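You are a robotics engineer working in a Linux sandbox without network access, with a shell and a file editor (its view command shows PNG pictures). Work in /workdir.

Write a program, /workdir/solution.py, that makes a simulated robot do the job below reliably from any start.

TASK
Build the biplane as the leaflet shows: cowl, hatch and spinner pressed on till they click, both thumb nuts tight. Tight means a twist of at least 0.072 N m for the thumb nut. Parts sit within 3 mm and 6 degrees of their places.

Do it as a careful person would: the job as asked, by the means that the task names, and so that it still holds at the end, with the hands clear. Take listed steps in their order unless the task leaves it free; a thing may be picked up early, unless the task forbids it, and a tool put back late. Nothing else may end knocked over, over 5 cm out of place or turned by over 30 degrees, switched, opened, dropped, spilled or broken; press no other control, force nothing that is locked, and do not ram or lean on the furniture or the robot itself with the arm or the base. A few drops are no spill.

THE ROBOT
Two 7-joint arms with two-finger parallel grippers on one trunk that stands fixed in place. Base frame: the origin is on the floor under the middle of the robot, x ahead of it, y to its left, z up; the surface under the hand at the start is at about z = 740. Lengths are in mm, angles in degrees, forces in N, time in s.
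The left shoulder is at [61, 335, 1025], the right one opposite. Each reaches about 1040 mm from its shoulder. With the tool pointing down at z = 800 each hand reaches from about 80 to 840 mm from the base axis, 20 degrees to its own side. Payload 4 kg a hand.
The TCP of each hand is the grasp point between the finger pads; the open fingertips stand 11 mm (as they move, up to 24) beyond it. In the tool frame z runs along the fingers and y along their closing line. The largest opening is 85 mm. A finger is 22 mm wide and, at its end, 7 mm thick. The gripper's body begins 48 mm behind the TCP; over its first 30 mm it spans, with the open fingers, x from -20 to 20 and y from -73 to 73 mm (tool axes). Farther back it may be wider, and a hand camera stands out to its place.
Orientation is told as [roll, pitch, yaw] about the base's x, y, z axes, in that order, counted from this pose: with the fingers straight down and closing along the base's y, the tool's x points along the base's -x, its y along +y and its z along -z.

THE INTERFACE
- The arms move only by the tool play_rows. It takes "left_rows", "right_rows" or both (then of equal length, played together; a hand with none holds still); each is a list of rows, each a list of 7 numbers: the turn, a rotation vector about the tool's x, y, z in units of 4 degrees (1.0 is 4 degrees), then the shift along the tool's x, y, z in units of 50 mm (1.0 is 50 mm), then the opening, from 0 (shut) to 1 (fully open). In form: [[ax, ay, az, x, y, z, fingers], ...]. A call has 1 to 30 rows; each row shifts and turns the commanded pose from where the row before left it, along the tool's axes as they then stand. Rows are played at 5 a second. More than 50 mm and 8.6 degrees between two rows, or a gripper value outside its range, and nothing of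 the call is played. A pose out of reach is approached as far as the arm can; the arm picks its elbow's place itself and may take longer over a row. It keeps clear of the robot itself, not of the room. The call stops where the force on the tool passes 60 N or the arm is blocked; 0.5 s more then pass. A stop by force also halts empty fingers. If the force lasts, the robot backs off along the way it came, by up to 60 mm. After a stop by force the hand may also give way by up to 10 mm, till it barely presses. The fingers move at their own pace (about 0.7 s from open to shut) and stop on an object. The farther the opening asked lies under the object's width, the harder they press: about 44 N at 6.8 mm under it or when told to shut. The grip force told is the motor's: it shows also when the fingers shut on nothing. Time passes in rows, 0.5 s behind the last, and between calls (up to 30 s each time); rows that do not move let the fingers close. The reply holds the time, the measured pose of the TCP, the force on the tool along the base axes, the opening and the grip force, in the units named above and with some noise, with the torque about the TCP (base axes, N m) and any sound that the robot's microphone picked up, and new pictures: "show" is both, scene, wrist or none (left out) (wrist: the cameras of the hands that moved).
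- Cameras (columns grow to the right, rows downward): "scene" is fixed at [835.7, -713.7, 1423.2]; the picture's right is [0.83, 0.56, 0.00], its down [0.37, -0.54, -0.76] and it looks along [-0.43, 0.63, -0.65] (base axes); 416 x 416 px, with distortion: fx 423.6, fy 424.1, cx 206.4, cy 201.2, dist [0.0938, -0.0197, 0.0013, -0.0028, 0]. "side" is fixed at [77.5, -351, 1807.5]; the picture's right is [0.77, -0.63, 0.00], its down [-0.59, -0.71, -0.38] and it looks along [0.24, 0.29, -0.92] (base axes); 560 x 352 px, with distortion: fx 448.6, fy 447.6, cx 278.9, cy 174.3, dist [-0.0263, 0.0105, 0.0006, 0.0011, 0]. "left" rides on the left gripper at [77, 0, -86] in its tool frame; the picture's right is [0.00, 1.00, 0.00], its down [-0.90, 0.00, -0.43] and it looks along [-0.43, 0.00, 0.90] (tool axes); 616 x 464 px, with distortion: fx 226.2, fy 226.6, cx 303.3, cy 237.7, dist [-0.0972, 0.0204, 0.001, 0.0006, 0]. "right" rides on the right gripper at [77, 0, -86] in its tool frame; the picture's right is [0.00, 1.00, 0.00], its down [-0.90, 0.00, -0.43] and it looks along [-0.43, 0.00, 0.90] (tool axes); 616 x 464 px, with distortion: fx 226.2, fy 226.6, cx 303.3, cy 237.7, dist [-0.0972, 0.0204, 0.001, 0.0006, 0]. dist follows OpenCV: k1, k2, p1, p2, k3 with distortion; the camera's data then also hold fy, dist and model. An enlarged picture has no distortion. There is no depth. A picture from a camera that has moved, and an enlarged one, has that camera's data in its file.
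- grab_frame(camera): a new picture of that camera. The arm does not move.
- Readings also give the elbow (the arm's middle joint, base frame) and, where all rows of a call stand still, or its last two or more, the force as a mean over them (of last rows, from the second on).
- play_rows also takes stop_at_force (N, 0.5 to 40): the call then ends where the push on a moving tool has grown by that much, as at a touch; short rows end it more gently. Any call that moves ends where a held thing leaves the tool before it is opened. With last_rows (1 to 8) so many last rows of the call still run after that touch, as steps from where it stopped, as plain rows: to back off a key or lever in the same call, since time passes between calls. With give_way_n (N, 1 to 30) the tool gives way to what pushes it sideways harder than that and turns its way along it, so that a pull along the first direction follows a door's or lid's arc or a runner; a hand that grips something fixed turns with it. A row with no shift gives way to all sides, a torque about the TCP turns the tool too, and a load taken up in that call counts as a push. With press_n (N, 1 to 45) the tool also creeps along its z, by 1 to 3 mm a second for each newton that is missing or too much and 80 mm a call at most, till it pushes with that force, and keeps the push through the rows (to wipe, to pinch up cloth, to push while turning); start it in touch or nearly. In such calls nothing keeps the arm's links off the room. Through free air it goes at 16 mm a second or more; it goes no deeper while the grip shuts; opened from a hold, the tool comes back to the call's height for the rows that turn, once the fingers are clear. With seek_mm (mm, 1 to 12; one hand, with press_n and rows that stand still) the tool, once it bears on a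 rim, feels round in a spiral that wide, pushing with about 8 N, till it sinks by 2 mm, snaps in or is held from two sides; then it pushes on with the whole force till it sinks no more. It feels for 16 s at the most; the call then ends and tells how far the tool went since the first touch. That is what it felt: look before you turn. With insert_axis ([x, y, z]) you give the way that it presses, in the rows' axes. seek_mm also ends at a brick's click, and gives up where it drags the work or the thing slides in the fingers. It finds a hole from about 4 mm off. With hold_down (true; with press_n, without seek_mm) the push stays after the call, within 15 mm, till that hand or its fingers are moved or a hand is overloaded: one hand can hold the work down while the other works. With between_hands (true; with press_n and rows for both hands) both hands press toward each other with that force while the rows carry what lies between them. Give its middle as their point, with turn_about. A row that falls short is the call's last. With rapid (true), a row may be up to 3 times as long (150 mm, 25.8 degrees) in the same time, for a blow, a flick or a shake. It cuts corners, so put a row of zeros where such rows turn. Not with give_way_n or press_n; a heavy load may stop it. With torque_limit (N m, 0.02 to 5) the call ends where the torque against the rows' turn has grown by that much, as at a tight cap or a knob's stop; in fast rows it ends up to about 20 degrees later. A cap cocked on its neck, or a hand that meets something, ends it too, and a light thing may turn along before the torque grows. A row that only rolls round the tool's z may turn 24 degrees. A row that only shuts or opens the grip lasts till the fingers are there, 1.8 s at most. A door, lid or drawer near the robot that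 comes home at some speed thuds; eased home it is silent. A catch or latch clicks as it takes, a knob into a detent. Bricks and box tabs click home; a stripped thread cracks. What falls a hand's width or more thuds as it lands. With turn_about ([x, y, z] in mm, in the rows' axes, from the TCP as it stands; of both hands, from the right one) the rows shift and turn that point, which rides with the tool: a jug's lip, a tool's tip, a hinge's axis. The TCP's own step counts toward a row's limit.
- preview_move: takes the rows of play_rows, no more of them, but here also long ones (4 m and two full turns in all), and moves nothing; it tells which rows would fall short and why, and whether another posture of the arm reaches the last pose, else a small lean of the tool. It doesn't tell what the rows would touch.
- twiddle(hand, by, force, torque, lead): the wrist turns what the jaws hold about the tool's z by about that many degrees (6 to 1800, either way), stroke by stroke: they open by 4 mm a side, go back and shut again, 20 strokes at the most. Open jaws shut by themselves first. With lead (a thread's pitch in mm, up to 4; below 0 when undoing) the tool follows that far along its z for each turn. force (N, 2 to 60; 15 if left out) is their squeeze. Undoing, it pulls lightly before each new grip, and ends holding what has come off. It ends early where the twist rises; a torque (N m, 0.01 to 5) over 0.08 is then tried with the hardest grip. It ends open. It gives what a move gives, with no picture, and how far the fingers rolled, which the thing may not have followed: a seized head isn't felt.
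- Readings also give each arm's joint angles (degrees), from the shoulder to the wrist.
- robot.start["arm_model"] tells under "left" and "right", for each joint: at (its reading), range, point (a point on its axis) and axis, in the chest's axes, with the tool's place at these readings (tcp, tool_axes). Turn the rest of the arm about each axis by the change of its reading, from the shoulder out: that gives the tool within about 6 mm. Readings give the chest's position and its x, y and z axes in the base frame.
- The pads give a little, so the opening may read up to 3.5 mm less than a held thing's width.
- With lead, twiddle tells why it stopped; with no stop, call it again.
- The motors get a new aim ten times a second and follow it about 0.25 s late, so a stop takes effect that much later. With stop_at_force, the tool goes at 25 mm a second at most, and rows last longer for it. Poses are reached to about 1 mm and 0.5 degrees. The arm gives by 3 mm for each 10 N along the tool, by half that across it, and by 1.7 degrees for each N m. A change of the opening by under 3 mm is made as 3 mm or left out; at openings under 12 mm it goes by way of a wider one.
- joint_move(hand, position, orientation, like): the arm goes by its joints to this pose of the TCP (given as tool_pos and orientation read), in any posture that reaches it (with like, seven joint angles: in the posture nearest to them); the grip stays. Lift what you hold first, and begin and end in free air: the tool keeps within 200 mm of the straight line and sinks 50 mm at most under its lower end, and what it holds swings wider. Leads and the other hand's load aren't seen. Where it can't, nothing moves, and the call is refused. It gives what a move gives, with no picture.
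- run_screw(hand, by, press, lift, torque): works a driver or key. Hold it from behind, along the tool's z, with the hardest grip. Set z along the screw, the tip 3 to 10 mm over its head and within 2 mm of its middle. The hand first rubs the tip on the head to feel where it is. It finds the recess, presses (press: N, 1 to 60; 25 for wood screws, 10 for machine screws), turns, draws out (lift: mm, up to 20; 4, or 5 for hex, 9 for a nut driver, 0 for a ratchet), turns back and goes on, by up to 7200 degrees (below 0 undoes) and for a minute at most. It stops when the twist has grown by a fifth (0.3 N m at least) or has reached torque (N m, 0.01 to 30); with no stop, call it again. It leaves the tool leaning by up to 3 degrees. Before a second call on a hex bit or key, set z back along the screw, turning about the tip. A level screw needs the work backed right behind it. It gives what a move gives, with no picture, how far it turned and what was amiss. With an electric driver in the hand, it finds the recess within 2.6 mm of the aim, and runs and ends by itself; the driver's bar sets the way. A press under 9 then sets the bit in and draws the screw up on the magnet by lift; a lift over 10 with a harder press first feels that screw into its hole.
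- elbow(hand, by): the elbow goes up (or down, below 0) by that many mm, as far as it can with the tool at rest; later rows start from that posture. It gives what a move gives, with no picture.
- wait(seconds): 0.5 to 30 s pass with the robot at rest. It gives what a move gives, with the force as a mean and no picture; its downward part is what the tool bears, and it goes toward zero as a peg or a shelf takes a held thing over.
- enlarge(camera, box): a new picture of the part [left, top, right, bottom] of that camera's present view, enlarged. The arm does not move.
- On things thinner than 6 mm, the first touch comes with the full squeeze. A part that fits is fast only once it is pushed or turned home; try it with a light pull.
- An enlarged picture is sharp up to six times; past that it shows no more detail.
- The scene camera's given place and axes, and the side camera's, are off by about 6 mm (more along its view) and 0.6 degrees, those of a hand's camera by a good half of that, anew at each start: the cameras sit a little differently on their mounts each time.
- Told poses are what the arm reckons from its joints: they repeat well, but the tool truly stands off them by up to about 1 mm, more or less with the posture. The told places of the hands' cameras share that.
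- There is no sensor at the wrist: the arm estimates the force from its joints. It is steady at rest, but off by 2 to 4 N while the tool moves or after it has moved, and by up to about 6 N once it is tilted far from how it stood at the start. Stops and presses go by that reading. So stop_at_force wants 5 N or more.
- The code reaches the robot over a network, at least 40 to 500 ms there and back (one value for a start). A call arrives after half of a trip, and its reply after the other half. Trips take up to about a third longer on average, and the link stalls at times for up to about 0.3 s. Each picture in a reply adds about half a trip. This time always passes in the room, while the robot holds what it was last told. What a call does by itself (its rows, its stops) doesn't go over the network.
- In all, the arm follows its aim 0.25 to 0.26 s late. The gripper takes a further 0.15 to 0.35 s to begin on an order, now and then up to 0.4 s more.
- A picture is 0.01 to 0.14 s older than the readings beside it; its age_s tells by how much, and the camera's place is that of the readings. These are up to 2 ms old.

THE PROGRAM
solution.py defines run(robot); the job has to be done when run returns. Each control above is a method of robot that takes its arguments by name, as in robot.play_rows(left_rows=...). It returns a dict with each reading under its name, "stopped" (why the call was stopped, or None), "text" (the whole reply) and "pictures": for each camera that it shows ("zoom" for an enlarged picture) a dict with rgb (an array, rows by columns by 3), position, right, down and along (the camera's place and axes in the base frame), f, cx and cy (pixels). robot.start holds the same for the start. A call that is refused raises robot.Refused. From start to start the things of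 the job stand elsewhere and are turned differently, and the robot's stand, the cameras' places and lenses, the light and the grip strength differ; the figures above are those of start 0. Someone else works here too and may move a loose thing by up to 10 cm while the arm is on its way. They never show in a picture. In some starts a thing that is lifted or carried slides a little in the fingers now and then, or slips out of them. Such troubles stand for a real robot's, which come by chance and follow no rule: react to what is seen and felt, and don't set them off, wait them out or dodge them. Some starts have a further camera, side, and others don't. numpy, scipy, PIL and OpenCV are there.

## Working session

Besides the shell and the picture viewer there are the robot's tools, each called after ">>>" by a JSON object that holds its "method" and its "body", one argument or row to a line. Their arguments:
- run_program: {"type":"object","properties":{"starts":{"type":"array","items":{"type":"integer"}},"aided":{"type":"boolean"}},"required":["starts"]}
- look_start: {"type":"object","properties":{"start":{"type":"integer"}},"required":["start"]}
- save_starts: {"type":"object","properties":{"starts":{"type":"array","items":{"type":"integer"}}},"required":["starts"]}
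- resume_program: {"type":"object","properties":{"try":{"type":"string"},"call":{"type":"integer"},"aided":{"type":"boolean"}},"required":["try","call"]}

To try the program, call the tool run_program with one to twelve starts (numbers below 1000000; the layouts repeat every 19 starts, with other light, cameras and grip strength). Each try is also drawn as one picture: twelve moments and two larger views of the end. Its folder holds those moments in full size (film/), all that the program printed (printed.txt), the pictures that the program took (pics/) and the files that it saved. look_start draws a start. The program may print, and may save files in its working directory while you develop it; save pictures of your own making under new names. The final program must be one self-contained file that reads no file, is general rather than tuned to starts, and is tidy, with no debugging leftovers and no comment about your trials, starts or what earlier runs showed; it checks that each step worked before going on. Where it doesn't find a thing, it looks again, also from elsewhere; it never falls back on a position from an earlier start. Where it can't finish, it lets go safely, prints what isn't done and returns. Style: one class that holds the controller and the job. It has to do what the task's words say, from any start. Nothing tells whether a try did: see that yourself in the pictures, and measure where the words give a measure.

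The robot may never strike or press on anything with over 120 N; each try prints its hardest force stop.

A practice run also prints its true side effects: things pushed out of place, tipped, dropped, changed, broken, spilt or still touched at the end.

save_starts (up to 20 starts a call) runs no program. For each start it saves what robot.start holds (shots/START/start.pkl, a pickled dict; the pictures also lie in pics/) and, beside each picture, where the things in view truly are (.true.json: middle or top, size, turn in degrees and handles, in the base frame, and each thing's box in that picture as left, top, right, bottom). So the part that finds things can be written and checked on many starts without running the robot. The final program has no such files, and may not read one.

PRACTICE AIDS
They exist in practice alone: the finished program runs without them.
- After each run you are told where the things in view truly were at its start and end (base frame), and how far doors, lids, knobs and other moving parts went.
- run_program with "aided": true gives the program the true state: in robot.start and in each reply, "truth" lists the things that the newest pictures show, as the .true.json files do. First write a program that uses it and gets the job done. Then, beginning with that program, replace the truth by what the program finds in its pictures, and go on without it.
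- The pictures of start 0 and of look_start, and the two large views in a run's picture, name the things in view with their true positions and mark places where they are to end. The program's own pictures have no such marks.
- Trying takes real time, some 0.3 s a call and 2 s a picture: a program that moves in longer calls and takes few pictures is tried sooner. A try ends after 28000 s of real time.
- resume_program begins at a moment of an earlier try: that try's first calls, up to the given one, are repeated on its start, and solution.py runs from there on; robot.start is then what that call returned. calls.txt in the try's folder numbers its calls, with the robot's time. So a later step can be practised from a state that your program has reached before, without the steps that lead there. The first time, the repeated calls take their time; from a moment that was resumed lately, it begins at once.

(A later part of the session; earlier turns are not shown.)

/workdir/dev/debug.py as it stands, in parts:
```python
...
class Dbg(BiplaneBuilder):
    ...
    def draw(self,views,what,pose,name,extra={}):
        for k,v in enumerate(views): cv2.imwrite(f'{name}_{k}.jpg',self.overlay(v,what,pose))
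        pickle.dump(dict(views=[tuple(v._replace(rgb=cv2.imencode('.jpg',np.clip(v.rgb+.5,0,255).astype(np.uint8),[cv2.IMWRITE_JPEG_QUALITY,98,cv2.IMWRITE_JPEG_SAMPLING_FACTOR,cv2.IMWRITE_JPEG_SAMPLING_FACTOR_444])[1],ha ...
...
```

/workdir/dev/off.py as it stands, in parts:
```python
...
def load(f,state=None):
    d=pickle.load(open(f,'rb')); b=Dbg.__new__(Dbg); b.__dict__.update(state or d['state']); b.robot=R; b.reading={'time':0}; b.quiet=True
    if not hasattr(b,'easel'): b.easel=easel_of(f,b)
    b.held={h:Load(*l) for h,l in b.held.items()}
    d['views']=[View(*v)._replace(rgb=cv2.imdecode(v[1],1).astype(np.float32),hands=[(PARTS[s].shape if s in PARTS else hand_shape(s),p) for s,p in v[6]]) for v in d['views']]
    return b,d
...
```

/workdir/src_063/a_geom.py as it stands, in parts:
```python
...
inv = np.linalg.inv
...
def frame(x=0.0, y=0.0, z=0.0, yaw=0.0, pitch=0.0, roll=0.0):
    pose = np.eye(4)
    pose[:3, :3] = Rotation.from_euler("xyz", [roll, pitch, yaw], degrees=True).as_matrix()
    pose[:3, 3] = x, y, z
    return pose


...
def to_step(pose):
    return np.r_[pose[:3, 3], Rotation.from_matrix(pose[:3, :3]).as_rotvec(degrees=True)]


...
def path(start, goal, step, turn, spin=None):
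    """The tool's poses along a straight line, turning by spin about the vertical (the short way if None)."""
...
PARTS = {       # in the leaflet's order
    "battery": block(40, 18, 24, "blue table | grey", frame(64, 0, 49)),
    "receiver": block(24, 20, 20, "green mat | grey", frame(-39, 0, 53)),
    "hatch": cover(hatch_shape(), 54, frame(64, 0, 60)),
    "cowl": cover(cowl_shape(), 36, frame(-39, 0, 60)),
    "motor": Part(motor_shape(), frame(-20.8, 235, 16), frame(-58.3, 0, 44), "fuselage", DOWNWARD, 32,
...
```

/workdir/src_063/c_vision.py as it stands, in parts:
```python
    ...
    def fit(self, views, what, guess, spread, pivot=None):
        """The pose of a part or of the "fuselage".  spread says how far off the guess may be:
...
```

>>> {"method": "run_program", "body": {
  "starts": [1012,1013,1014,1015,1016,1017,1018,1019,1020,1021,1022,1023]
}}

```text
start 1012: the program ran to its end; ended at 1563 s after 784 calls; force stops 0; side effects: none; picture: runs/063_start1012/film.png
truly, at the start (base frame, mm): lower wing middle [543.0, 331.0, 768.0], turned -90.0 degrees; lower wing middle [463.0, -261.0, 768.0], turned -90.0 degrees; wing strut middle [476.0, 170.0, 799.0], turned -90.0 degrees; wing strut middle [476.0, -100.0, 799.0], turned -90.0 degrees; upper wing middle [543.0, -205.0, 768.0], turned -90.0 degrees; tailplane middle [464.0, 340.0, 766.0], turned -90.0 degrees; tail fin middle [546.0, 214.0, 781.0], turned -90.0 degrees; micro receiver middle [246.0, 133.0, 762.0], turned -151.0 degrees; two-cell battery middle [348.0, -123.0, 764.0], turned -121.0 degrees; nose motor middle [337.0, 270.0, 768.0], turned -90.0 degrees; small propeller middle [359.0, 370.0, 782.0], turned -90.0 degrees; thumb nut middle [297.0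, -298.0, 758.0], turned -140.0 degrees; thumb nut middle [253.0, -305.0, 758.0], turned 144.0 degrees; top cowl middle [274.0, 286.0, 761.0], turned 4.0 degrees; canopy hatch middle [248.0, -225.0, 766.0], turned -142.0 degrees; spinner cone middle [319.0, -305.0, 781.0], turned -90.0 degrees
truly, at the end (base frame, mm): lower wing middle [383.0, 112.0, 779.0], turned -90.0 degrees; lower wing middle [383.0, -41.0, 779.0], turned -90.0 degrees; wing strut middle [378.0, 144.0, 822.0], turned -90.0 degrees; wing strut middle [378.0, -73.0, 822.0], turned -90.0 degrees; upper wing middle [383.0, 35.0, 868.0], turned -90.0 degrees; tailplane middle [541.0, 36.0, 814.0], turned -90.0 degrees; tail fin middle [547.0, 36.0, 834.0], turned -90.0 degrees; micro receiver middle [339.0, 35.0, 815.0], turned 90.0 degrees; two-cell battery middle [442.0, 36.0, 813.0], turned 90.0 degrees; nose motor middle [299.0, 36.0, 796.0], turned -90.0 degrees; small propeller middle [287.0, 36.0, 795.0], turned -90.0 degrees; thumb nut middle [379.0, 60.0, 878.0], turned 174.0 degrees; thumb nut middle [379.0, 12.0, 878.0], turned -134.0 degrees; top cowl middle [340.0, 36.0, 821.0], turned -90.0 degrees; canopy hatch middle [443.0, 36.0, 826.0], turned 90.0 degrees; spinner cone middle [274.0, 36.0, 795.0], turned -90.0 degrees
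The biplane is built.

start 1013: the program ran to its end; ended at 1809 s after 814 calls; force stops 0; side effects: none; picture: runs/063_start1013/film.png
truly, at the start (base frame, mm): lower wing middle [643.0, 332.0, 768.0], turned -90.0 degrees; lower wing middle [563.0, -261.0, 768.0], turned -90.0 degrees; wing strut middle [576.0, 170.0, 799.0], turned -90.0 degrees; wing strut middle [576.0, -100.0, 799.0], turned -90.0 degrees; upper wing middle [643.0, -205.0, 768.0], turned -90.0 degrees; tailplane middle [564.0, 340.0, 766.0], turned -90.0 degrees; tail fin middle [645.0, 214.0, 781.0], turned -90.0 degrees; micro receiver middle [484.0, 351.0, 762.0], turned -180.0 degrees; two-cell battery middle [495.0, -244.0, 764.0], turned 165.0 degrees; nose motor middle [437.0, 270.0, 768.0], turned -90.0 degrees; small propeller middle [459.0, 370.0, 782.0], turned -90.0 degrees; thumb nut middle [531.0, -132.0, 758.0], turned 178.0 degrees; thumb nut middle [577.0, -146.0, 758.0], turned 142.0 degrees; top cowl middle [338.0, -45.0, 761.0], turned 53.0 degrees; canopy hatch middle [366.0, -197.0, 766.0], turned -116.0 degrees; spinner cone middle [419.0, -305.0, 781.0], turned -90.0 degrees
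truly, at the end (base frame, mm): lower wing middle [484.0, 113.0, 779.0], turned -90.0 degrees; lower wing middle [485.0, -40.0, 779.0], turned -90.0 degrees; wing strut middle [479.0, 145.0, 822.0], turned -90.0 degrees; wing strut middle [480.0, -72.0, 822.0], turned -90.0 degrees; upper wing middle [485.0, 36.0, 868.0], turned -90.0 degrees; tailplane middle [642.0, 38.0, 814.0], turned -90.0 degrees; tail fin middle [648.0, 38.0, 834.0], turned -90.0 degrees; micro receiver middle [441.0, 36.0, 815.0], turned 90.0 degrees; two-cell battery middle [543.0, 37.0, 813.0], turned 90.0 degrees; nose motor middle [400.0, 36.0, 796.0], turned -90.0 degrees; small propeller middle [388.0, 36.0, 795.0], turned -89.0 degrees; thumb nut middle [479.0, 61.0, 878.0], turned 144.0 degrees; thumb nut middle [479.0, 13.0, 878.0], turned -63.0 degrees; top cowl middle [440.0, 36.0, 821.0], turned -90.0 degrees; canopy hatch middle [543.0, 37.0, 826.0], turned 90.0 degrees; spinner cone middle [375.0, 36.0, 795.0], turned -89.0 degrees
The biplane is built.

start 1014: the program ran to its end; ended at 1636 s after 813 calls; force stops 0; side effects: none; picture: runs/063_start1014/film.png
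truly, at the start (base frame, mm): lower wing middle [593.0, 381.0, 768.0], turned -90.0 degrees; lower wing middle [513.0, -211.0, 768.0], turned -90.0 degrees; wing strut middle [526.0, 220.0, 799.0], turned -90.0 degrees; wing strut middle [526.0, -50.0, 799.0], turned -90.0 degrees; upper wing middle [593.0, -155.0, 768.0], turned -90.0 degrees; tailplane middle [514.0, 390.0, 766.0], turned -90.0 degrees; tail fin middle [596.0, 264.0, 781.0], turned -90.0 degrees; micro receiver middle [325.0, 185.0, 762.0], turned -71.0 degrees; two-cell battery middle [302.0, -80.0, 764.0], turned -29.0 degrees; nose motor middle [387.0, 320.0, 768.0], turned -90.0 degrees; small propeller middle [409.0, 420.0, 782.0], turned -90.0 degrees; thumb nut middle [299.0, -235.0, 758.0], turned -162.0 degrees; thumb nut middle [676.0, -176.0, 746.0], turned -81.0 degrees; top cowl middle [436.0, 500.0, 760.0], turned -30.0 degrees; canopy hatch middle [319.0, -184.0, 766.0], turned -97.0 degrees; spinner cone middle [369.0, -255.0, 781.0], turned -90.0 degrees
truly, at the end (base frame, mm): lower wing middle [434.0, 161.0, 779.0], turned -90.0 degrees; lower wing middle [435.0, 8.0, 779.0], turned -90.0 degrees; wing strut middle [428.0, 193.0, 822.0], turned -90.0 degrees; wing strut middle [430.0, -24.0, 822.0], turned -90.0 degrees; upper wing middle [434.0, 84.0, 868.0], turned -90.0 degrees; tailplane middle [592.0, 84.0, 814.0], turned -90.0 degrees; tail fin middle [598.0, 84.0, 834.0], turned -90.0 degrees; micro receiver middle [391.0, 85.0, 815.0], turned -90.0 degrees; two-cell battery middle [493.0, 85.0, 813.0], turned -90.0 degrees; nose motor middle [350.0, 85.0, 796.0], turned -90.0 degrees; small propeller middle [338.0, 84.0, 795.0], turned -90.0 degrees; thumb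 nut middle [429.0, 108.0, 878.0], turned -52.0 degrees; thumb nut middle [429.0, 60.0, 878.0], turned 77.0 degrees; top cowl middle [390.0, 84.0, 821.0], turned 90.0 degrees; canopy hatch middle [493.0, 84.0, 826.0], turned 90.0 degrees; spinner cone middle [325.0, 85.0, 795.0], turned -90.0 degrees
The biplane is built.

start 1015: the program ran to its end; ended at 1557 s after 791 calls; force stops 0; side effects: none; picture: runs/063_start1015/film.png
truly, at the start (base frame, mm): lower wing middle [643.0, 331.0, 768.0], turned -90.0 degrees; lower wing middle [563.0, -261.0, 768.0], turned -90.0 degrees; wing strut middle [576.0, 170.0, 799.0], turned -90.0 degrees; wing strut middle [576.0, -100.0, 799.0], turned -90.0 degrees; upper wing middle [643.0, -205.0, 768.0], turned -90.0 degrees; tailplane middle [564.0, 340.0, 766.0], turned -90.0 degrees; tail fin middle [646.0, 214.0, 781.0], turned -90.0 degrees; micro receiver middle [331.0, 244.0, 762.0], turned 57.0 degrees; two-cell battery middle [378.0, -260.0, 764.0], turned 170.0 degrees; nose motor middle [437.0, 270.0, 768.0], turned -90.0 degrees; small propeller middle [459.0, 370.0, 782.0], turned -90.0 degrees; thumb nut middle [369.0, -129.0, 758.0], turned -152.0 degrees; thumb nut middle [510.0, -143.0, 758.0], turned -171.0 degrees; top cowl middle [370.0, 189.0, 761.0], turned -66.0 degrees; canopy hatch middle [450.0, -110.0, 766.0], turned -63.0 degrees; spinner cone middle [419.0, -305.0, 781.0], turned -90.0 degrees
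truly, at the end (base frame, mm): lower wing middle [485.0, 114.0, 779.0], turned -90.0 degrees; lower wing middle [485.0, -40.0, 780.0], turned -90.0 degrees; wing strut middle [480.0, 146.0, 822.0], turned -90.0 degrees; wing strut middle [480.0, -71.0, 823.0], turned -90.0 degrees; upper wing middle [485.0, 38.0, 868.0], turned -90.0 degrees; tailplane middle [643.0, 39.0, 815.0], turned -90.0 degrees; tail fin middle [649.0, 39.0, 835.0], turned -89.0 degrees; micro receiver middle [441.0, 37.0, 815.0], turned -89.0 degrees; two-cell battery middle [544.0, 38.0, 813.0], turned 91.0 degrees; nose motor middle [401.0, 37.0, 796.0], turned -89.0 degrees; small propeller middle [388.0, 37.0, 795.0], turned -90.0 degrees; thumb nut middle [480.0, 62.0, 878.0], turned 158.0 degrees; thumb nut middle [480.0, 14.0, 879.0], turned 125.0 degrees; top cowl middle [441.0, 37.0, 821.0], turned -90.0 degrees; canopy hatch middle [544.0, 38.0, 827.0], turned -90.0 degrees; spinner cone middle [375.0, 36.0, 795.0], turned -89.0 degrees
The biplane is built.

start 1016: the program ran to its end; ended at 1701 s after 864 calls; force stops 0; side effects: none; picture: runs/063_start1016/film.png
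truly, at the start (base frame, mm): lower wing middle [593.0, 232.0, 768.0], turned -90.0 degrees; lower wing middle [513.0, -361.0, 768.0], turned -90.0 degrees; wing strut middle [526.0, 70.0, 799.0], turned -90.0 degrees; wing strut middle [526.0, -200.0, 799.0], turned -90.0 degrees; upper wing middle [593.0, -305.0, 768.0], turned -90.0 degrees; tailplane middle [514.0, 240.0, 766.0], turned -90.0 degrees; tail fin middle [595.0, 114.0, 781.0], turned -90.0 degrees; micro receiver middle [468.0, 250.0, 762.0], turned 85.0 degrees; two-cell battery middle [422.0, -212.0, 764.0], turned 170.0 degrees; nose motor middle [387.0, 170.0, 768.0], turned -90.0 degrees; small propeller middle [409.0, 270.0, 782.0], turned -90.0 degrees; thumb nut middle [309.0, -252.0, 758.0], turned -141.0 degrees; thumb nut middle [302.0, -340.0, 758.0], turned 157.0 degrees; top cowl middle [412.0, 328.0, 761.0], turned 35.0 degrees; canopy hatch middle [445.0, -277.0, 766.0], turned 15.0 degrees; spinner cone middle [369.0, -405.0, 781.0], turned -90.0 degrees
truly, at the end (base frame, mm): lower wing middle [436.0, 13.0, 779.0], turned -90.0 degrees; lower wing middle [436.0, -141.0, 780.0], turned -90.0 degrees; wing strut middle [431.0, 45.0, 822.0], turned -90.0 degrees; wing strut middle [432.0, -173.0, 822.0], turned -90.0 degrees; upper wing middle [436.0, -64.0, 868.0], turned -90.0 degrees; tailplane middle [594.0, -64.0, 814.0], turned -90.0 degrees; tail fin middle [599.0, -64.0, 834.0], turned -90.0 degrees; micro receiver middle [392.0, -64.0, 815.0], turned -90.0 degrees; two-cell battery middle [495.0, -64.0, 813.0], turned 90.0 degrees; nose motor middle [351.0, -64.0, 796.0], turned -90.0 degrees; small propeller middle [339.0, -64.0, 795.0], turned -90.0 degrees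; thumb nut middle [430.0, -40.0, 878.0], turned 172.0 degrees; thumb nut middle [430.0, -88.0, 879.0], turned 81.0 degrees; top cowl middle [391.0, -64.0, 821.0], turned -90.0 degrees; canopy hatch middle [494.0, -64.0, 826.0], turned -90.0 degrees; spinner cone middle [326.0, -64.0, 795.0], turned -90.0 degrees
receiver: the receiver slipped out of the fingers
right nut: the right nut slipped out of the fingers
The biplane is built.

start 1017: the program ran to its end; ended at 1809 s after 794 calls; force stops 0; side effects: none; picture: runs/063_start1017/film.png
truly, at the start (base frame, mm): lower wing middle [743.0, 332.0, 768.0], turned -90.0 degrees; lower wing middle [663.0, -261.0, 768.0], turned -90.0 degrees; wing strut middle [676.0, 170.0, 799.0], turned -90.0 degrees; wing strut middle [676.0, -100.0, 799.0], turned -90.0 degrees; upper wing middle [743.0, -205.0, 768.0], turned -90.0 degrees; tailplane middle [664.0, 340.0, 766.0], turned -90.0 degrees; tail fin middle [745.0, 214.0, 781.0], turned -90.0 degrees; micro receiver middle [453.0, 335.0, 762.0], turned -71.0 degrees; two-cell battery middle [544.0, -219.0, 764.0], turned 99.0 degrees; nose motor middle [537.0, 270.0, 768.0], turned -90.0 degrees; small propeller middle [559.0, 370.0, 782.0], turned -90.0 degrees; thumb nut middle [490.0, -198.0, 758.0], turned -64.0 degrees; thumb nut middle [453.0, -116.0, 758.0], turned -145.0 degrees; top cowl middle [439.0, -34.0, 761.0], turned -14.0 degrees; canopy hatch middle [436.0, -276.0, 766.0], turned -14.0 degrees; spinner cone middle [519.0, -305.0, 781.0], turned -90.0 degrees
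truly, at the end (base frame, mm): lower wing middle [585.0, 110.0, 779.0], turned -90.0 degrees; lower wing middle [585.0, -42.0, 779.0], turned -90.0 degrees; wing strut middle [580.0, 143.0, 822.0], turned -90.0 degrees; wing strut middle [580.0, -75.0, 822.0], turned -90.0 degrees; upper wing middle [585.0, 34.0, 868.0], turned -90.0 degrees; tailplane middle [743.0, 35.0, 814.0], turned -90.0 degrees; tail fin middle [749.0, 35.0, 834.0], turned -89.0 degrees; micro receiver middle [541.0, 34.0, 815.0], turned -90.0 degrees; two-cell battery middle [644.0, 34.0, 813.0], turned 90.0 degrees; nose motor middle [500.0, 33.0, 796.0], turned -90.0 degrees; small propeller middle [488.0, 33.0, 795.0], turned -90.0 degrees; thumb nut middle [580.0, 10.0, 878.0], turned -93.0 degrees; thumb nut middle [580.0, 58.0, 878.0], turned -165.0 degrees; top cowl middle [541.0, 34.0, 821.0], turned -90.0 degrees; canopy hatch middle [644.0, 34.0, 826.0], turned -90.0 degrees; spinner cone middle [475.0, 33.0, 795.0], turned -90.0 degrees
The biplane is built.

start 1018: the program ran to its end; ended at 1837 s after 955 calls; force stops 0; side effects: none; picture: runs/063_start1018/film.png
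truly, at the start (base frame, mm): lower wing middle [543.0, 332.0, 768.0], turned -90.0 degrees; lower wing middle [463.0, -261.0, 768.0], turned -90.0 degrees; wing strut middle [476.0, 170.0, 799.0], turned -90.0 degrees; wing strut middle [476.0, -100.0, 799.0], turned -90.0 degrees; upper wing middle [543.0, -205.0, 768.0], turned -90.0 degrees; tailplane middle [464.0, 340.0, 766.0], turned -90.0 degrees; tail fin middle [545.0, 214.0, 781.0], turned -90.0 degrees; micro receiver middle [402.0, 363.0, 762.0], turned -84.0 degrees; two-cell battery middle [277.0, -244.0, 764.0], turned 69.0 degrees; nose motor middle [337.0, 270.0, 768.0], turned -90.0 degrees; small propeller middle [359.0, 370.0, 782.0], turned -90.0 degrees; thumb nut middle [200.0, -291.0, 746.0], turned 159.0 degrees; thumb nut middle [383.0, -107.0, 758.0], turned -26.0 degrees; top cowl middle [265.0, 174.0, 761.0], turned -17.0 degrees; canopy hatch middle [282.0, -177.0, 766.0], turned 115.0 degrees; spinner cone middle [319.0, -305.0, 781.0], turned -90.0 degrees
truly, at the end (base frame, mm): lower wing middle [384.0, 114.0, 779.0], turned -90.0 degrees; lower wing middle [385.0, -39.0, 779.0], turned -89.0 degrees; wing strut middle [379.0, 146.0, 822.0], turned -90.0 degrees; wing strut middle [381.0, -71.0, 822.0], turned -90.0 degrees; upper wing middle [384.0, 37.0, 868.0], turned -90.0 degrees; tailplane middle [542.0, 38.0, 814.0], turned -90.0 degrees; tail fin middle [547.0, 38.0, 834.0], turned -89.0 degrees; micro receiver middle [340.0, 37.0, 815.0], turned -90.0 degrees; two-cell battery middle [443.0, 38.0, 813.0], turned -90.0 degrees; nose motor middle [299.0, 37.0, 796.0], turned -90.0 degrees; small propeller middle [287.0, 37.0, 795.0], turned -90.0 degrees; thumb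 nut middle [379.0, 13.0, 878.0], turned -59.0 degrees; thumb nut middle [379.0, 61.0, 878.0], turned -96.0 degrees; top cowl middle [340.0, 37.0, 821.0], turned -90.0 degrees; canopy hatch middle [443.0, 38.0, 826.0], turned 90.0 degrees; spinner cone middle [274.0, 37.0, 795.0], turned -89.0 degrees
right nut: the right nut slipped out of the fingers
The biplane is built.

start 1019: the program ran to its end; ended at 1713 s after 856 calls; force stops 0; side effects: none; picture: runs/063_start1019/film.png
truly, at the start (base frame, mm): lower wing middle [593.0, 282.0, 768.0], turned -90.0 degrees; lower wing middle [513.0, -311.0, 768.0], turned -90.0 degrees; wing strut middle [526.0, 120.0, 799.0], turned -90.0 degrees; wing strut middle [526.0, -150.0, 799.0], turned -90.0 degrees; upper wing middle [593.0, -255.0, 768.0], turned -90.0 degrees; tailplane middle [514.0, 290.0, 766.0], turned -90.0 degrees; tail fin middle [595.0, 164.0, 781.0], turned -90.0 degrees; micro receiver middle [317.0, 114.0, 762.0], turned 171.0 degrees; two-cell battery middle [514.0, -193.0, 764.0], turned -141.0 degrees; nose motor middle [387.0, 220.0, 768.0], turned -90.0 degrees; small propeller middle [409.0, 320.0, 782.0], turned -90.0 degrees; thumb nut middle [413.0, -210.0, 758.0], turned 132.0 degrees; thumb nut middle [309.0, -355.0, 758.0], turned -85.0 degrees; top cowl middle [360.0, 337.0, 761.0], turned 149.0 degrees; canopy hatch middle [416.0, -271.0, 766.0], turned -121.0 degrees; spinner cone middle [369.0, -355.0, 781.0], turned -90.0 degrees
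truly, at the end (base frame, mm): lower wing middle [435.0, 62.0, 779.0], turned -90.0 degrees; lower wing middle [435.0, -91.0, 779.0], turned -90.0 degrees; wing strut middle [430.0, 94.0, 822.0], turned -90.0 degrees; wing strut middle [430.0, -123.0, 822.0], turned -90.0 degrees; upper wing middle [435.0, -15.0, 868.0], turned -90.0 degrees; tailplane middle [593.0, -14.0, 814.0], turned -90.0 degrees; tail fin middle [599.0, -14.0, 834.0], turned -90.0 degrees; micro receiver middle [391.0, -14.0, 815.0], turned 90.0 degrees; two-cell battery middle [494.0, -14.0, 813.0], turned 90.0 degrees; nose motor middle [350.0, -14.0, 796.0], turned -90.0 degrees; small propeller middle [338.0, -14.0, 795.0], turned -90.0 degrees; thumb nut middle [430.0, -38.0, 878.0], turned 103.0 degrees; thumb nut middle [430.0, 10.0, 878.0], turned 39.0 degrees; top cowl middle [391.0, -14.0, 821.0], turned 90.0 degrees; canopy hatch middle [494.0, -14.0, 826.0], turned 90.0 degrees; spinner cone middle [325.0, -14.0, 795.0], turned -90.0 degrees
fin: the fin slipped out of the fingers
The biplane is built.

start 1020: the program ran to its end; ended at 1680 s after 789 calls; force stops 0; side effects: none; picture: runs/063_start1020/film.png
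truly, at the start (base frame, mm): lower wing middle [593.0, 431.0, 768.0], turned -90.0 degrees; lower wing middle [513.0, -161.0, 768.0], turned -90.0 degrees; wing strut middle [526.0, 270.0, 799.0], turned -90.0 degrees; wing strut middle [526.0, 0.0, 799.0], turned -90.0 degrees; upper wing middle [593.0, -105.0, 768.0], turned -90.0 degrees; tailplane middle [514.0, 440.0, 766.0], turned -90.0 degrees; tail fin middle [596.0, 314.0, 781.0], turned -90.0 degrees; micro receiver middle [449.0, 505.0, 762.0], turned -3.0 degrees; two-cell battery middle [282.0, -143.0, 764.0], turned 24.0 degrees; nose motor middle [387.0, 370.0, 768.0], turned -90.0 degrees; small propeller middle [409.0, 470.0, 782.0], turned -90.0 degrees; thumb nut middle [470.0, -50.0, 758.0], turned 123.0 degrees; thumb nut middle [378.0, -171.0, 758.0], turned -134.0 degrees; top cowl middle [344.0, 490.0, 761.0], turned -51.0 degrees; canopy hatch middle [375.0, -83.0, 766.0], turned -177.0 degrees; spinner cone middle [369.0, -205.0, 781.0], turned -90.0 degrees
truly, at the end (base frame, mm): lower wing middle [435.0, 213.0, 779.0], turned -90.0 degrees; lower wing middle [436.0, 60.0, 780.0], turned -90.0 degrees; wing strut middle [430.0, 245.0, 822.0], turned -90.0 degrees; wing strut middle [431.0, 28.0, 822.0], turned -90.0 degrees; upper wing middle [436.0, 137.0, 868.0], turned -90.0 degrees; tailplane middle [593.0, 137.0, 814.0], turned -90.0 degrees; tail fin middle [599.0, 137.0, 834.0], turned -90.0 degrees; micro receiver middle [392.0, 136.0, 815.0], turned -90.0 degrees; two-cell battery middle [494.0, 137.0, 813.0], turned -90.0 degrees; nose motor middle [351.0, 136.0, 796.0], turned -90.0 degrees; small propeller middle [339.0, 136.0, 795.0], turned -90.0 degrees; thumb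 nut middle [430.0, 113.0, 879.0], turned 65.0 degrees; thumb nut middle [430.0, 161.0, 878.0], turned 126.0 degrees; top cowl middle [391.0, 136.0, 821.0], turned -90.0 degrees; canopy hatch middle [494.0, 137.0, 826.0], turned 90.0 degrees; spinner cone middle [326.0, 136.0, 795.0], turned -90.0 degrees
The biplane is built.

start 1021: the program ran to its end; ended at 1744 s after 855 calls; force stops 0; side effects: none; picture: runs/063_start1021/film.png
truly, at the start (base frame, mm): lower wing middle [593.0, 331.0, 768.0], turned -90.0 degrees; lower wing middle [513.0, -261.0, 768.0], turned -90.0 degrees; wing strut middle [526.0, 170.0, 799.0], turned -90.0 degrees; wing strut middle [526.0, -100.0, 799.0], turned -90.0 degrees; upper wing middle [593.0, -205.0, 768.0], turned -90.0 degrees; tailplane middle [514.0, 340.0, 766.0], turned -90.0 degrees; tail fin middle [596.0, 214.0, 781.0], turned -90.0 degrees; micro receiver middle [378.0, 366.0, 762.0], turned -38.0 degrees; two-cell battery middle [435.0, -254.0, 764.0], turned 97.0 degrees; nose motor middle [387.0, 270.0, 768.0], turned -90.0 degrees; small propeller middle [409.0, 370.0, 782.0], turned -90.0 degrees; thumb nut middle [396.0, -166.0, 758.0], turned -56.0 degrees; thumb nut middle [334.0, -235.0, 758.0], turned -109.0 degrees; top cowl middle [326.0, 93.0, 761.0], turned 0.0 degrees; canopy hatch middle [328.0, -175.0, 766.0], turned 111.0 degrees; spinner cone middle [369.0, -305.0, 781.0], turned -90.0 degrees
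truly, at the end (base frame, mm): lower wing middle [434.0, 113.0, 779.0], turned -90.0 degrees; lower wing middle [434.0, -40.0, 779.0], turned -90.0 degrees; wing strut middle [428.0, 146.0, 822.0], turned -90.0 degrees; wing strut middle [430.0, -72.0, 822.0], turned -90.0 degrees; upper wing middle [433.0, 37.0, 868.0], turned -90.0 degrees; tailplane middle [592.0, 37.0, 814.0], turned -90.0 degrees; tail fin middle [597.0, 37.0, 834.0], turned -90.0 degrees; micro receiver middle [390.0, 37.0, 815.0], turned -90.0 degrees; two-cell battery middle [493.0, 37.0, 813.0], turned 90.0 degrees; nose motor middle [349.0, 37.0, 796.0], turned -90.0 degrees; small propeller middle [337.0, 37.0, 795.0], turned -90.0 degrees; thumb nut middle [429.0, 61.0, 878.0], turned 75.0 degrees; thumb nut middle [429.0, 13.0, 878.0], turned 35.0 degrees; top cowl middle [390.0, 37.0, 821.0], turned 90.0 degrees; canopy hatch middle [493.0, 37.0, 826.0], turned 90.0 degrees; spinner cone middle [324.0, 37.0, 795.0], turned -90.0 degrees
battery: the battery is not where it was
The biplane is built.

start 1022: the program ran to its end; ended at 1910 s after 798 calls; force stops 0; side effects: none; picture: runs/063_start1022/film.png
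truly, at the start (base frame, mm): lower wing middle [643.0, 331.0, 768.0], turned -90.0 degrees; lower wing middle [563.0, -261.0, 768.0], turned -90.0 degrees; wing strut middle [576.0, 170.0, 799.0], turned -90.0 degrees; wing strut middle [576.0, -100.0, 799.0], turned -90.0 degrees; upper wing middle [643.0, -205.0, 768.0], turned -90.0 degrees; tailplane middle [564.0, 340.0, 766.0], turned -90.0 degrees; tail fin middle [646.0, 214.0, 781.0], turned -90.0 degrees; micro receiver middle [339.0, 103.0, 762.0], turned -92.0 degrees; two-cell battery middle [355.0, -141.0, 764.0], turned 8.0 degrees; nose motor middle [437.0, 270.0, 768.0], turned -90.0 degrees; small propeller middle [459.0, 370.0, 782.0], turned -90.0 degrees; thumb nut middle [397.0, -292.0, 758.0], turned 141.0 degrees; thumb nut middle [488.0, -299.0, 758.0], turned 6.0 degrees; top cowl middle [384.0, 194.0, 761.0], turned 177.0 degrees; canopy hatch middle [509.0, -113.0, 766.0], turned 110.0 degrees; spinner cone middle [419.0, -305.0, 781.0], turned -90.0 degrees
truly, at the end (base frame, mm): lower wing middle [485.0, 112.0, 779.0], turned -90.0 degrees; lower wing middle [484.0, -42.0, 779.0], turned -90.0 degrees; wing strut middle [480.0, 143.0, 822.0], turned -90.0 degrees; wing strut middle [479.0, -74.0, 822.0], turned -90.0 degrees; upper wing middle [485.0, 34.0, 868.0], turned -90.0 degrees; tailplane middle [642.0, 34.0, 814.0], turned -90.0 degrees; tail fin middle [648.0, 34.0, 834.0], turned -90.0 degrees; micro receiver middle [440.0, 35.0, 815.0], turned -90.0 degrees; two-cell battery middle [544.0, 34.0, 813.0], turned -90.0 degrees; nose motor middle [400.0, 35.0, 796.0], turned -90.0 degrees; small propeller middle [388.0, 35.0, 795.0], turned -90.0 degrees; thumb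 nut middle [479.0, 59.0, 878.0], turned 130.0 degrees; thumb nut middle [479.0, 11.0, 878.0], turned -49.0 degrees; top cowl middle [440.0, 35.0, 821.0], turned 90.0 degrees; canopy hatch middle [543.0, 35.0, 826.0], turned 90.0 degrees; spinner cone middle [375.0, 35.0, 795.0], turned -90.0 degrees
battery: the fingers missed the battery
The biplane is built.

start 1023: the program ran to its end; ended at 1650 s after 837 calls; force stops 0; side effects: none; picture: runs/063_start1023/film.png
truly, at the start (base frame, mm): lower wing middle [643.0, 332.0, 768.0], turned -90.0 degrees; lower wing middle [563.0, -261.0, 768.0], turned -90.0 degrees; wing strut middle [576.0, 170.0, 799.0], turned -90.0 degrees; wing strut middle [576.0, -100.0, 799.0], turned -90.0 degrees; upper wing middle [643.0, -205.0, 768.0], turned -90.0 degrees; tailplane middle [564.0, 340.0, 766.0], turned -90.0 degrees; tail fin middle [645.0, 214.0, 781.0], turned -90.0 degrees; micro receiver middle [338.0, 10.0, 762.0], turned -142.0 degrees; two-cell battery middle [352.0, -146.0, 764.0], turned -29.0 degrees; nose motor middle [437.0, 270.0, 768.0], turned -90.0 degrees; small propeller middle [459.0, 370.0, 782.0], turned -90.0 degrees; thumb nut middle [345.0, -286.0, 758.0], turned 54.0 degrees; thumb nut middle [482.0, -251.0, 758.0], turned 41.0 degrees; top cowl middle [634.0, 144.0, 761.0], turned -1.0 degrees; canopy hatch middle [347.0, -211.0, 766.0], turned 14.0 degrees; spinner cone middle [419.0, -305.0, 781.0], turned -90.0 degrees
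truly, at the end (base frame, mm): lower wing middle [483.0, 114.0, 779.0], turned -89.0 degrees; lower wing middle [485.0, -40.0, 780.0], turned -89.0 degrees; wing strut middle [477.0, 146.0, 822.0], turned -90.0 degrees; wing strut middle [481.0, -72.0, 822.0], turned -90.0 degrees; upper wing middle [484.0, 37.0, 868.0], turned -90.0 degrees; tailplane middle [642.0, 39.0, 814.0], turned -89.0 degrees; tail fin middle [648.0, 39.0, 834.0], turned -89.0 degrees; micro receiver middle [440.0, 37.0, 815.0], turned 91.0 degrees; two-cell battery middle [543.0, 38.0, 813.0], turned -89.0 degrees; nose motor middle [400.0, 36.0, 796.0], turned -89.0 degrees; small propeller middle [388.0, 36.0, 795.0], turned -89.0 degrees; thumb nut middle [479.0, 61.0, 878.0], turned 39.0 degrees; thumb nut middle [479.0, 13.0, 878.0], turned -174.0 degrees; top cowl middle [440.0, 37.0, 821.0], turned -89.0 degrees; canopy hatch middle [543.0, 38.0, 826.0], turned -89.0 degrees; spinner cone middle [375.0, 36.0, 795.0], turned -90.0 degrees
left nut: the left nut is not where it was
left nut: the left nut slipped out of the fingers
The biplane is built.
```

View /workdir/runs/063_start1018/film.png

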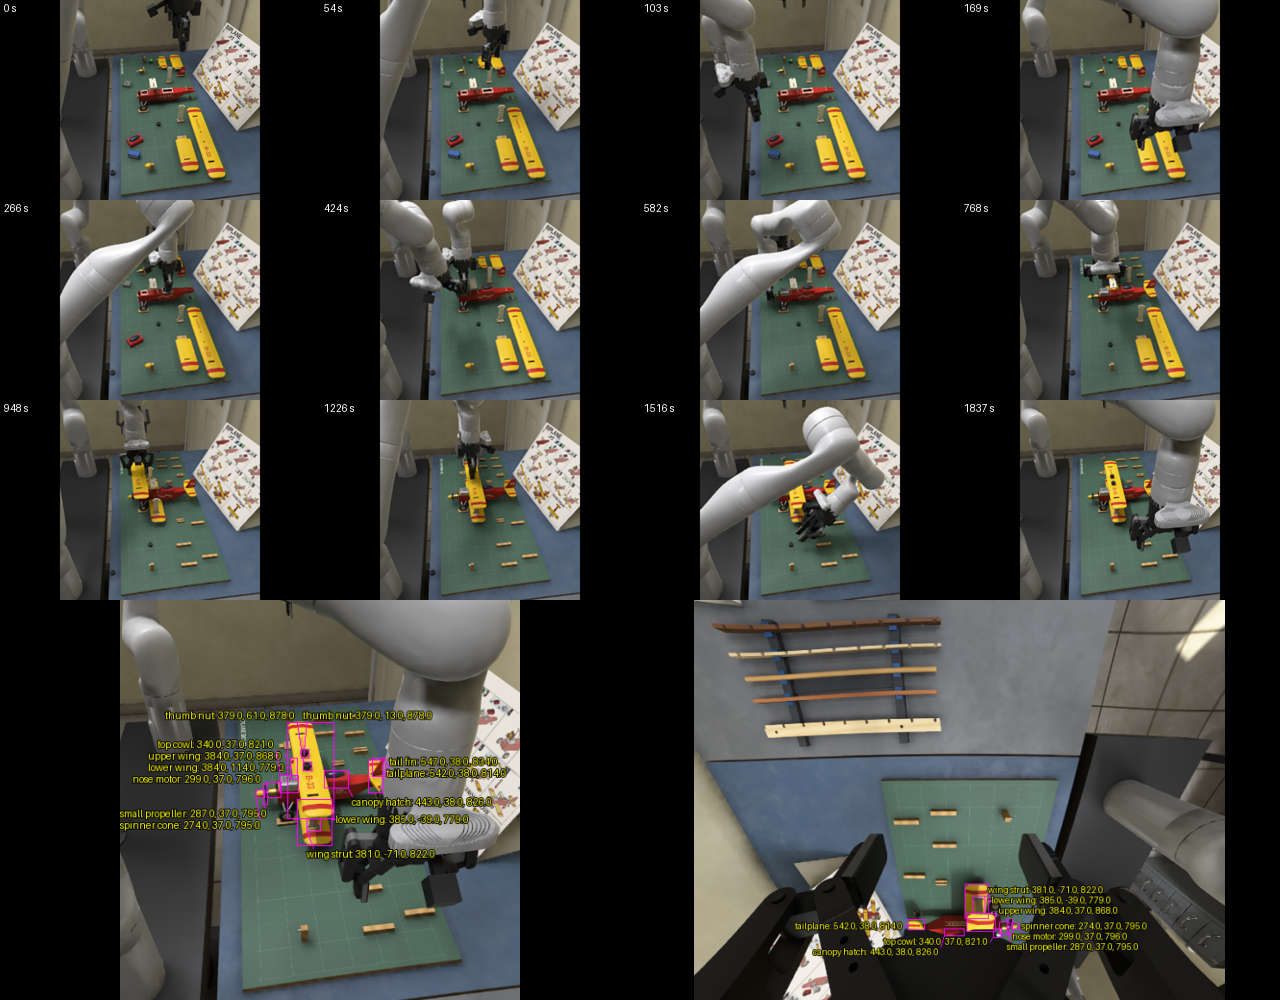

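```bash
cd /workdir; for s in runs/063_start*; do echo "$s twiddles $(grep -c twiddle $s/calls.txt) | $(tr '\n' ';' < $s/printed.txt | cut -c1-170)"; done; grep -n "TIGHT" src/*.py | head -3; sed -n 1,60p src/a_geom.py
```

```text
runs/063_start1012 twiddles 13 | The biplane is built.;
runs/063_start1013 twiddles 14 | The biplane is built.;
runs/063_start1014 twiddles 13 | The biplane is built.;
runs/063_start1015 twiddles 13 | The biplane is built.;
runs/063_start1016 twiddles 14 | receiver: the receiver slipped out of the fingers;right nut: the right nut slipped out of the fingers;The biplane is built.;
runs/063_start1017 twiddles 14 | The biplane is built.;
runs/063_start1018 twiddles 14 | right nut: the right nut slipped out of the fingers;The biplane is built.;
runs/063_start1019 twiddles 13 | fin: the fin slipped out of the fingers;The biplane is built.;
runs/063_start1020 twiddles 14 | The biplane is built.;
runs/063_start1021 twiddles 13 | battery: the battery is not where it was;The biplane is built.;
runs/063_start1022 twiddles 14 | battery: the fingers missed the battery;The biplane is built.;
runs/063_start1023 twiddles 12 | left nut: the left nut is not where it was;left nut: the left nut slipped out of the fingers;The biplane is built.;
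src/a_geom.py:650:TIGHT = 0.14        # N m: twice what is asked, as the wrist feels it only roughly
src/e_handle.py:620:        goes, force, torque = (14, 15, TIGHT) if way > 0 else (2, 40, 2 * TIGHT)
"""Builds the biplane kit as its leaflet shows.

Every part is found by fitting a model of its edges to the hand cameras' pictures: before it is
gripped, again in the fingers, and once more after it has been let go on the plane.

Poses are 4 x 4 matrices, lengths are in mm and angles in degrees.  The board's frame has its origin
on the mat under the middle of the two wing studs, x towards the plane's tail and z up.  A part's own
frame has the board's axes when the part sits on the plane.
"""
from collections import namedtuple
from contextlib import suppress
from functools import lru_cache
from itertools import islice, product, takewhile

import cv2
import numpy as np
from scipy.linalg import null_space
from scipy.ndimage import gaussian_filter1d
from scipy.optimize import least_squares
from scipy.spatial import ConvexHull, Delaunay
from scipy.spatial.transform import Rotation

inv = np.linalg.inv
norm = np.linalg.norm


# ---------------------------------------------------------------------------------------- poses

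def frame(x=0.0, y=0.0, z=0.0, yaw=0.0, pitch=0.0, roll=0.0):
    pose = np.eye(4)
    pose[:3, :3] = Rotation.from_euler("xyz", [roll, pitch, yaw], degrees=True).as_matrix()
    pose[:3, 3] = x, y, z
    return pose


def from_step(step):
    """The pose of a shift and a rotation vector, six numbers."""
    pose = np.eye(4)
    pose[:3, :3] = Rotation.from_rotvec(step[3:], degrees=True).as_matrix()
    pose[:3, 3] = step[:3]
    return pose


def to_step(pose):
    return np.r_[pose[:3, 3], Rotation.from_matrix(pose[:3, :3]).as_rotvec(degrees=True)]


def apply(pose, points):
    return np.asarray(points, float) @ pose[:3, :3].T + pose[:3, 3]


def shifted(pose, shift):
    """The pose moved along the axes of the frame that it is given in."""
    return frame(*shift) @ pose


def raised(pose, height):
    return shifted(pose, (0, 0, height))
```

```bash
cd /workdir && cat dev/off.py; ls runs | grep -E "^(060|057)" | tr '\n' ' '; ls runs/060_start*/ | grep spinner | head -20; grep -n "def propeller_shape" -A16 src/a_geom.py; grep -n "def fit" -A50 src/c_vision.py | head -120
```

```text
"""offline helpers: load a saved fit"""
import os; os.environ["OMP_NUM_THREADS"]=os.environ["OPENBLAS_NUM_THREADS"]="1"
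import sys,pickle,glob,os
sys.path.insert(0,'/workdir')
src=''.join(open(f).read() for f in sorted(glob.glob('/workdir/src/*.py')))+open('/workdir/dev/debug.py').read()
exec(compile(src,'sol','exec'))
class R: n=0
def load(f,state=None):
    d=pickle.load(open(f,'rb')); b=Dbg.__new__(Dbg); b.__dict__.update(state or d['state']); b.robot=R; b.reading={'time':0}; b.quiet=True
    if not hasattr(b,'easel'): b.easel=easel_of(f,b)
    b.held={h:Load(*l) for h,l in b.held.items()}
    d['views']=[View(*v)._replace(rgb=cv2.imdecode(v[1],1).astype(np.float32),hands=[(PARTS[s].shape if s in PARTS else hand_shape(s),p) for s,p in v[6]]) for v in d['views']]
    return b,d
def ortho(b,v,pose,x0,x1,y0,y1,res=0.1,grid=5):
    xs,ys=np.arange(x0,x1,res),np.arange(y0,y1,res)
    g=np.stack([*np.meshgrid(xs,ys),np.zeros((len(ys),len(xs)))],-1)
    px=b.project(v,apply(pose,g)).astype(np.float32)
    im=cv2.remap(v.rgb,px,None,cv2.INTER_CUBIC); im=np.ascontiguousarray((255*(np.clip(im,0,255)/255)**.75).astype(np.uint8)[:,:,::-1])
    if grid:
      for x in np.arange(np.ceil(x0/grid)*grid,x1,grid):
        cv2.putText(im,f'{x:g}',(int((x-x0)/res)-8,10),0,.35,(255,255,0),1)
        for y in np.arange(np.ceil(y0/grid)*grid,y1,grid): cv2.circle(im,(int(round((x-x0)/res)),int(round((y-y0)/res))),1,(255,255,0),-1)
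      for y in np.arange(np.ceil(y0/grid)*grid,y1,grid): cv2.putText(im,f'{y:g}',(0,int((y-y0)/res)+4),0,.35,(255,255,0),1)
    return im

_easels={}
def easel_of(f,b):
    d=os.path.dirname(f)
    if d not in _easels:
        _easels[d]=b.board@frame(230,15,-12)
        for g in sorted(glob.glob(d+'/f*_search.pkl'))[:2]:
            c,e=load(g); c.find_easel(e['views'][0]); _easels[d]=c.easel
    return _easels[d]
057_start232 057_start233 057_start234 057_start235 057_start236 057_start237 057_start239 057_start240 057_start241 057_start242 057_start257 057_start258 060_start243 060_start244 060_start245 060_start246 060_start247 060_start248 060_start249 060_start250 060_start251 060_start252 060_start253 060_start254 f105_spinner.pkl
f105_spinner_0.jpg
f109_spinner.pkl
f109_spinner_0.jpg
f109_spinner_1.jpg
f113_spinner.pkl
f113_spinner_0.jpg
f113_spinner_1.jpg
f107_spinner.pkl
f107_spinner_0.jpg
f111_spinner.pkl
f111_spinner_0.jpg
f111_spinner_1.jpg
f115_spinner.pkl
f115_spinner_0.jpg
f115_spinner_1.jpg
f094_spinner.pkl
f094_spinner_0.jpg
f098_spinner.pkl
f098_spinner_0.jpg
310:def propeller_shape():
311-    hub = turned([(0, 6.75), (-8, 6.75)], 0)
312-    chords = np.array([(3.7, 8, 3.1), (3.6, 15, 5.4), (2.3, 23, 6.5), (1.4, 31, 5.1), (0.8, 37, 3.4), (0.5, 40, 1.7)])
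313-    blades = [np.r_[chords, chords[::-1] * (-1, 1, -1)] * (1, end, end) - (4, 0, 0) for end in (1, -1)]
314-    return shape([line(blade) for blade in blades], [hub],
315-                 [hub, *(np.r_[blade, blade + (0.3, 0, 0)] for blade in blades)], "grey wood")
316-
317-
318-def spinner_shape():
319-    cone = turned([(0, 8), (-7.5, 8), (-11.5, 7), (-15, 5), (-17.3, 2.6), (-18.3, 0.6)], 0)
320-    return shape([circle((0, 0, 0), radius, 0) for radius in (8, 2.3)], [cone], [cone], "yellow | gold grey")
321-
322-
323-def tailplane_shape():
324-    half = [(-6, 14), (3.2, 49.2), (5.5, 53.2), (12, 57.6), (18, 58), (27.7, 57.7), (33.4, 52.8),
325-            (36, 48.4)]
326-    outline = half + [(x, -y) for x, y in half[::-1]]
136:    def fit(self, views, what, guess, spread, pivot=None):
137-        """The pose of a part or of the "fuselage".  spread says how far off the guess may be:
138-        in mm along and degrees about the axes of the pivot, which is the guess itself if None."""
139-        body = shape_of(what)
140-        pivot = guess if pivot is None else pivot
141-        spread = np.array(spread, float)
142-        others = [self.in_the_way(view, what) for view in views]
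143-        step, pose = np.zeros(6), guess
144-
145-        def sample(spacing):
146-            found = [(view, *self.edge_points(view, body, pose, things, spacing))
147-                     for view, things in zip(views, others)]
148-            return [entry for entry in found if len(entry[1])]
149-
150-        def measure(samples, reach):
151-            centre = pivot @ frame(*step[:3])
152-            results = [self.edge_profiles(*entry, pose, centre, reach) for entry in samples]
153-            return [np.concatenate(column) for column in zip(*results)]
154-
155-        for stage, reach in enumerate((None, 4, 3, 2, 2, 2)):
156-            if stage in (0, 1, 3):
157-                samples = sample(4 if stage else 8)
158-                if sum(len(entry[1]) for entry in samples) < 15:
159-                    return Fit(guess)
160-            if reach is None:
161-                reach = int(np.clip(3 * norm(measure(samples, 1)[1] * spread, axis=1).max(), 6, 80))
162-                step = self.best_step(*measure(samples, reach), spread)
163-            else:
164-                contrast, jacobian = measure(samples, reach)
165-                offset, height = self.nearest_edges(contrast)
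166-                weight = np.clip((height - 4) / 25, 0, 1) / (1 + (3 * offset / reach) ** 2) ** 2
167-                per_mm = norm(jacobian[:, :3], axis=1)      # neighbouring points share the model's errors
168-                weight *= np.minimum(0.4 / per_mm, 1) / (0.1 + (0.15 * per_mm) ** 2)
169-                information = jacobian.T @ (jacobian * weight[:, None]) + np.diag(spread ** -2.0)
170-                step = step + np.linalg.solve(information, jacobian.T @ (weight * offset) - step / spread ** 2)
171-            pose = pivot @ from_step(step) @ inv(pivot) @ guess
172-        shown = (np.abs(offset) < 1.2) & (height > 7)
173-        return Fit(pose, shown.mean(), np.sum(2 * shown - 1), np.sqrt(np.diag(inv(information))[:2].max()))
174-
175-    def silhouettes(self, view, things, margin):
176-        """A mask of the pixels that the (shape, pose) things cover, with a margin in mm."""
177-        mask, eye = np.zeros(view.rgb.shape[:2], np.uint8), self.eye(view)
178-        for cloud in [apply(pose, cloud) for body, pose in things for cloud in body.bodies]:
179-            depth = (cloud - eye[:3, 3]) @ eye[:3, 2]
180-            if depth.min() > 5:
181-                hull = cv2.convexHull(self.project(view, cloud).astype(np.int32))
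182-                cv2.fillConvexPoly(mask, hull, 1)
183-                cv2.polylines(mask, [hull], True, 1, int(2 + 2 * margin * view.lens[0] / depth.mean()))
184-        return mask
185-
186-    def plan_view(self, view, pose, xs, ys):
```

```bash
cd /workdir && cat > dev/roll.py <<'E'
exec(open('/workdir/dev/off.py').read())
from multiprocessing import Pool
def one(run):
    fs=sorted(glob.glob(run+'/f*_spinner.pkl'))
    if not fs: return run,None
    b,d=load(fs[-1]); b.poses['spinner']=d['pose']
    seat=d['pose']@inv(PARTS['spinner'].seat)@PARTS['propeller'].seat
    seat[:3,:3]=b.plane[:3,:3]
    out=[]
    for roll in range(-75,91,15):
        f=b.fit(d['views'],'propeller',seat@frame(roll=roll),(1,1,1,7,1.5,1.5))
        out.append((round(f.score,2),round(to_step(inv(seat)@f.pose)[3],1),int(f.support)))
    out.sort(reverse=True)
    b.draw(d['views'],'propeller',seat,'tmp/roll_'+os.path.basename(run))
    return run,len(d['views']),out[:4]
with Pool(4) as p:
    for r in p.imap(one,sorted(glob.glob('runs/060_*')+glob.glob('runs/057_*')+['runs/061_start272'])): print(*r)
E
python3 dev/roll.py 2>&1 | sed 's/np.float64//g'
```

```text
runs/057_start232 2 [((0.85), (4.3), 97), ((0.85), (4.2), 94), ((0.73), (5.3), 63), ((0.73), (4.5), 67)]
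runs/057_start233 2 [((0.89), (-1.5), 116), ((0.87), (-1.5), 111), ((0.87), (-1.6), 112), ((0.69), (-5.0), 58)]
runs/057_start234 2 [((0.76), (4.2), 82), ((0.68), (5.0), 55), ((0.68), (-1.9), 56), ((0.6), (9.0), 30)]
runs/057_start235 2 [((0.94), (0.5), 128), ((0.92), (0.5), 124), ((0.77), (1.4), 80), ((0.66), (-2.4), 47)]
runs/057_start236 2 [((0.83), (-38.0), 106), ((0.8), (-39.3), 98), ((0.76), (-38.9), 84), ((0.6), (-34.8), 34)]
runs/057_start237 2 [((0.83), (0.9), 85), ((0.82), (1.0), 83), ((0.65), (2.1), 38), ((0.62), (-3.4), 32)]
runs/057_start239 2 [((0.84), (-1.2), 103), ((0.83), (-1.2), 100), ((0.71), (-4.4), 63), ((0.65), (0.0), 47)]
runs/057_start240 2 [((0.89), (8.1), 116), ((0.88), (8.1), 114), ((0.68), (2.6), 56), ((0.65), (11.5), 43)]
runs/057_start241 2 [((0.89), (-7.2), 110), ((0.89), (-7.5), 110), ((0.77), (-8.9), 79), ((0.63), (-4.5), 37)]
runs/057_start242 2 [((0.86), (-4.3), 100), ((0.86), (-4.4), 100), ((0.85), (-5.6), 97), ((0.66), (-1.8), 43)]
runs/057_start257 2 [((0.87), (14.1), 82), ((0.83), (14.0), 74), ((0.75), (16.3), 56), ((0.56), (3.8), 15)]
runs/057_start258 2 [((0.86), (-2.2), 98), ((0.84), (-2.3), 95), ((0.67), (0.0), 47), ((0.55), (-6.7), 14)]
runs/060_start243 2 [((0.82), (-25.9), 99), ((0.8), (-25.8), 95), ((0.79), (-27.1), 88), ((0.43), (-18.0), -22)]
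runs/060_start244 2 [((0.75), (2.5), 76), ((0.61), (3.1), 34), ((0.6), (4.1), 30), ((0.55), (10.5), 15)]
runs/060_start245 2 [((0.9), (-1.7), 113), ((0.87), (-2.0), 106), ((0.87), (-2.0), 105), ((0.81), (-4.8), 90)]
runs/060_start246 2 [((0.89), (1.6), 117), ((0.87), (1.6), 110), ((0.7), (2.4), 60), ((0.67), (-2.2), 47)]
runs/060_start247 2 [((0.83), (7.8), 94), ((0.83), (7.8), 94), ((0.69), (11.5), 51), ((0.52), (2.4), 6)]
runs/060_start248 2 [((0.87), (3.6), 92), ((0.85), (3.7), 88), ((0.85), (3.5), 87), ((0.69), (0.8), 46)]
runs/060_start249 2 [((0.86), (3.1), 94), ((0.8), (2.4), 80), ((0.71), (4.7), 55), ((0.46), (30.9), -9)]
runs/060_start250 2 [((0.86), (1.4), 103), ((0.85), (1.4), 100), ((0.73), (2.1), 66), ((0.64), (-1.9), 39)]
runs/060_start251 2 [((0.89), (12.8), 97), ((0.88), (12.7), 93), ((0.76), (12.0), 66), ((0.67), (8.1), 42)]
runs/060_start252 2 [((0.84), (-18.7), 97), ((0.84), (-19.0), 97), ((0.78), (-20.1), 81), ((0.67), (-17.4), 49)]
runs/060_start253 2 [((0.82), (-6.1), 92), ((0.81), (-6.0), 85), ((0.78), (-5.6), 80), ((0.59), (-2.9), 27)]
runs/060_start254 2 [((0.9), (-5.4), 120), ((0.87), (-5.2), 110), ((0.86), (-5.4), 111), ((0.81), (-7.0), 91)]
runs/061_start272 2 [((0.71), (88.5), 70), ((0.7), (88.5), 66), ((0.52), (-90.9), 6), ((0.46), (80.3), -14)]
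```

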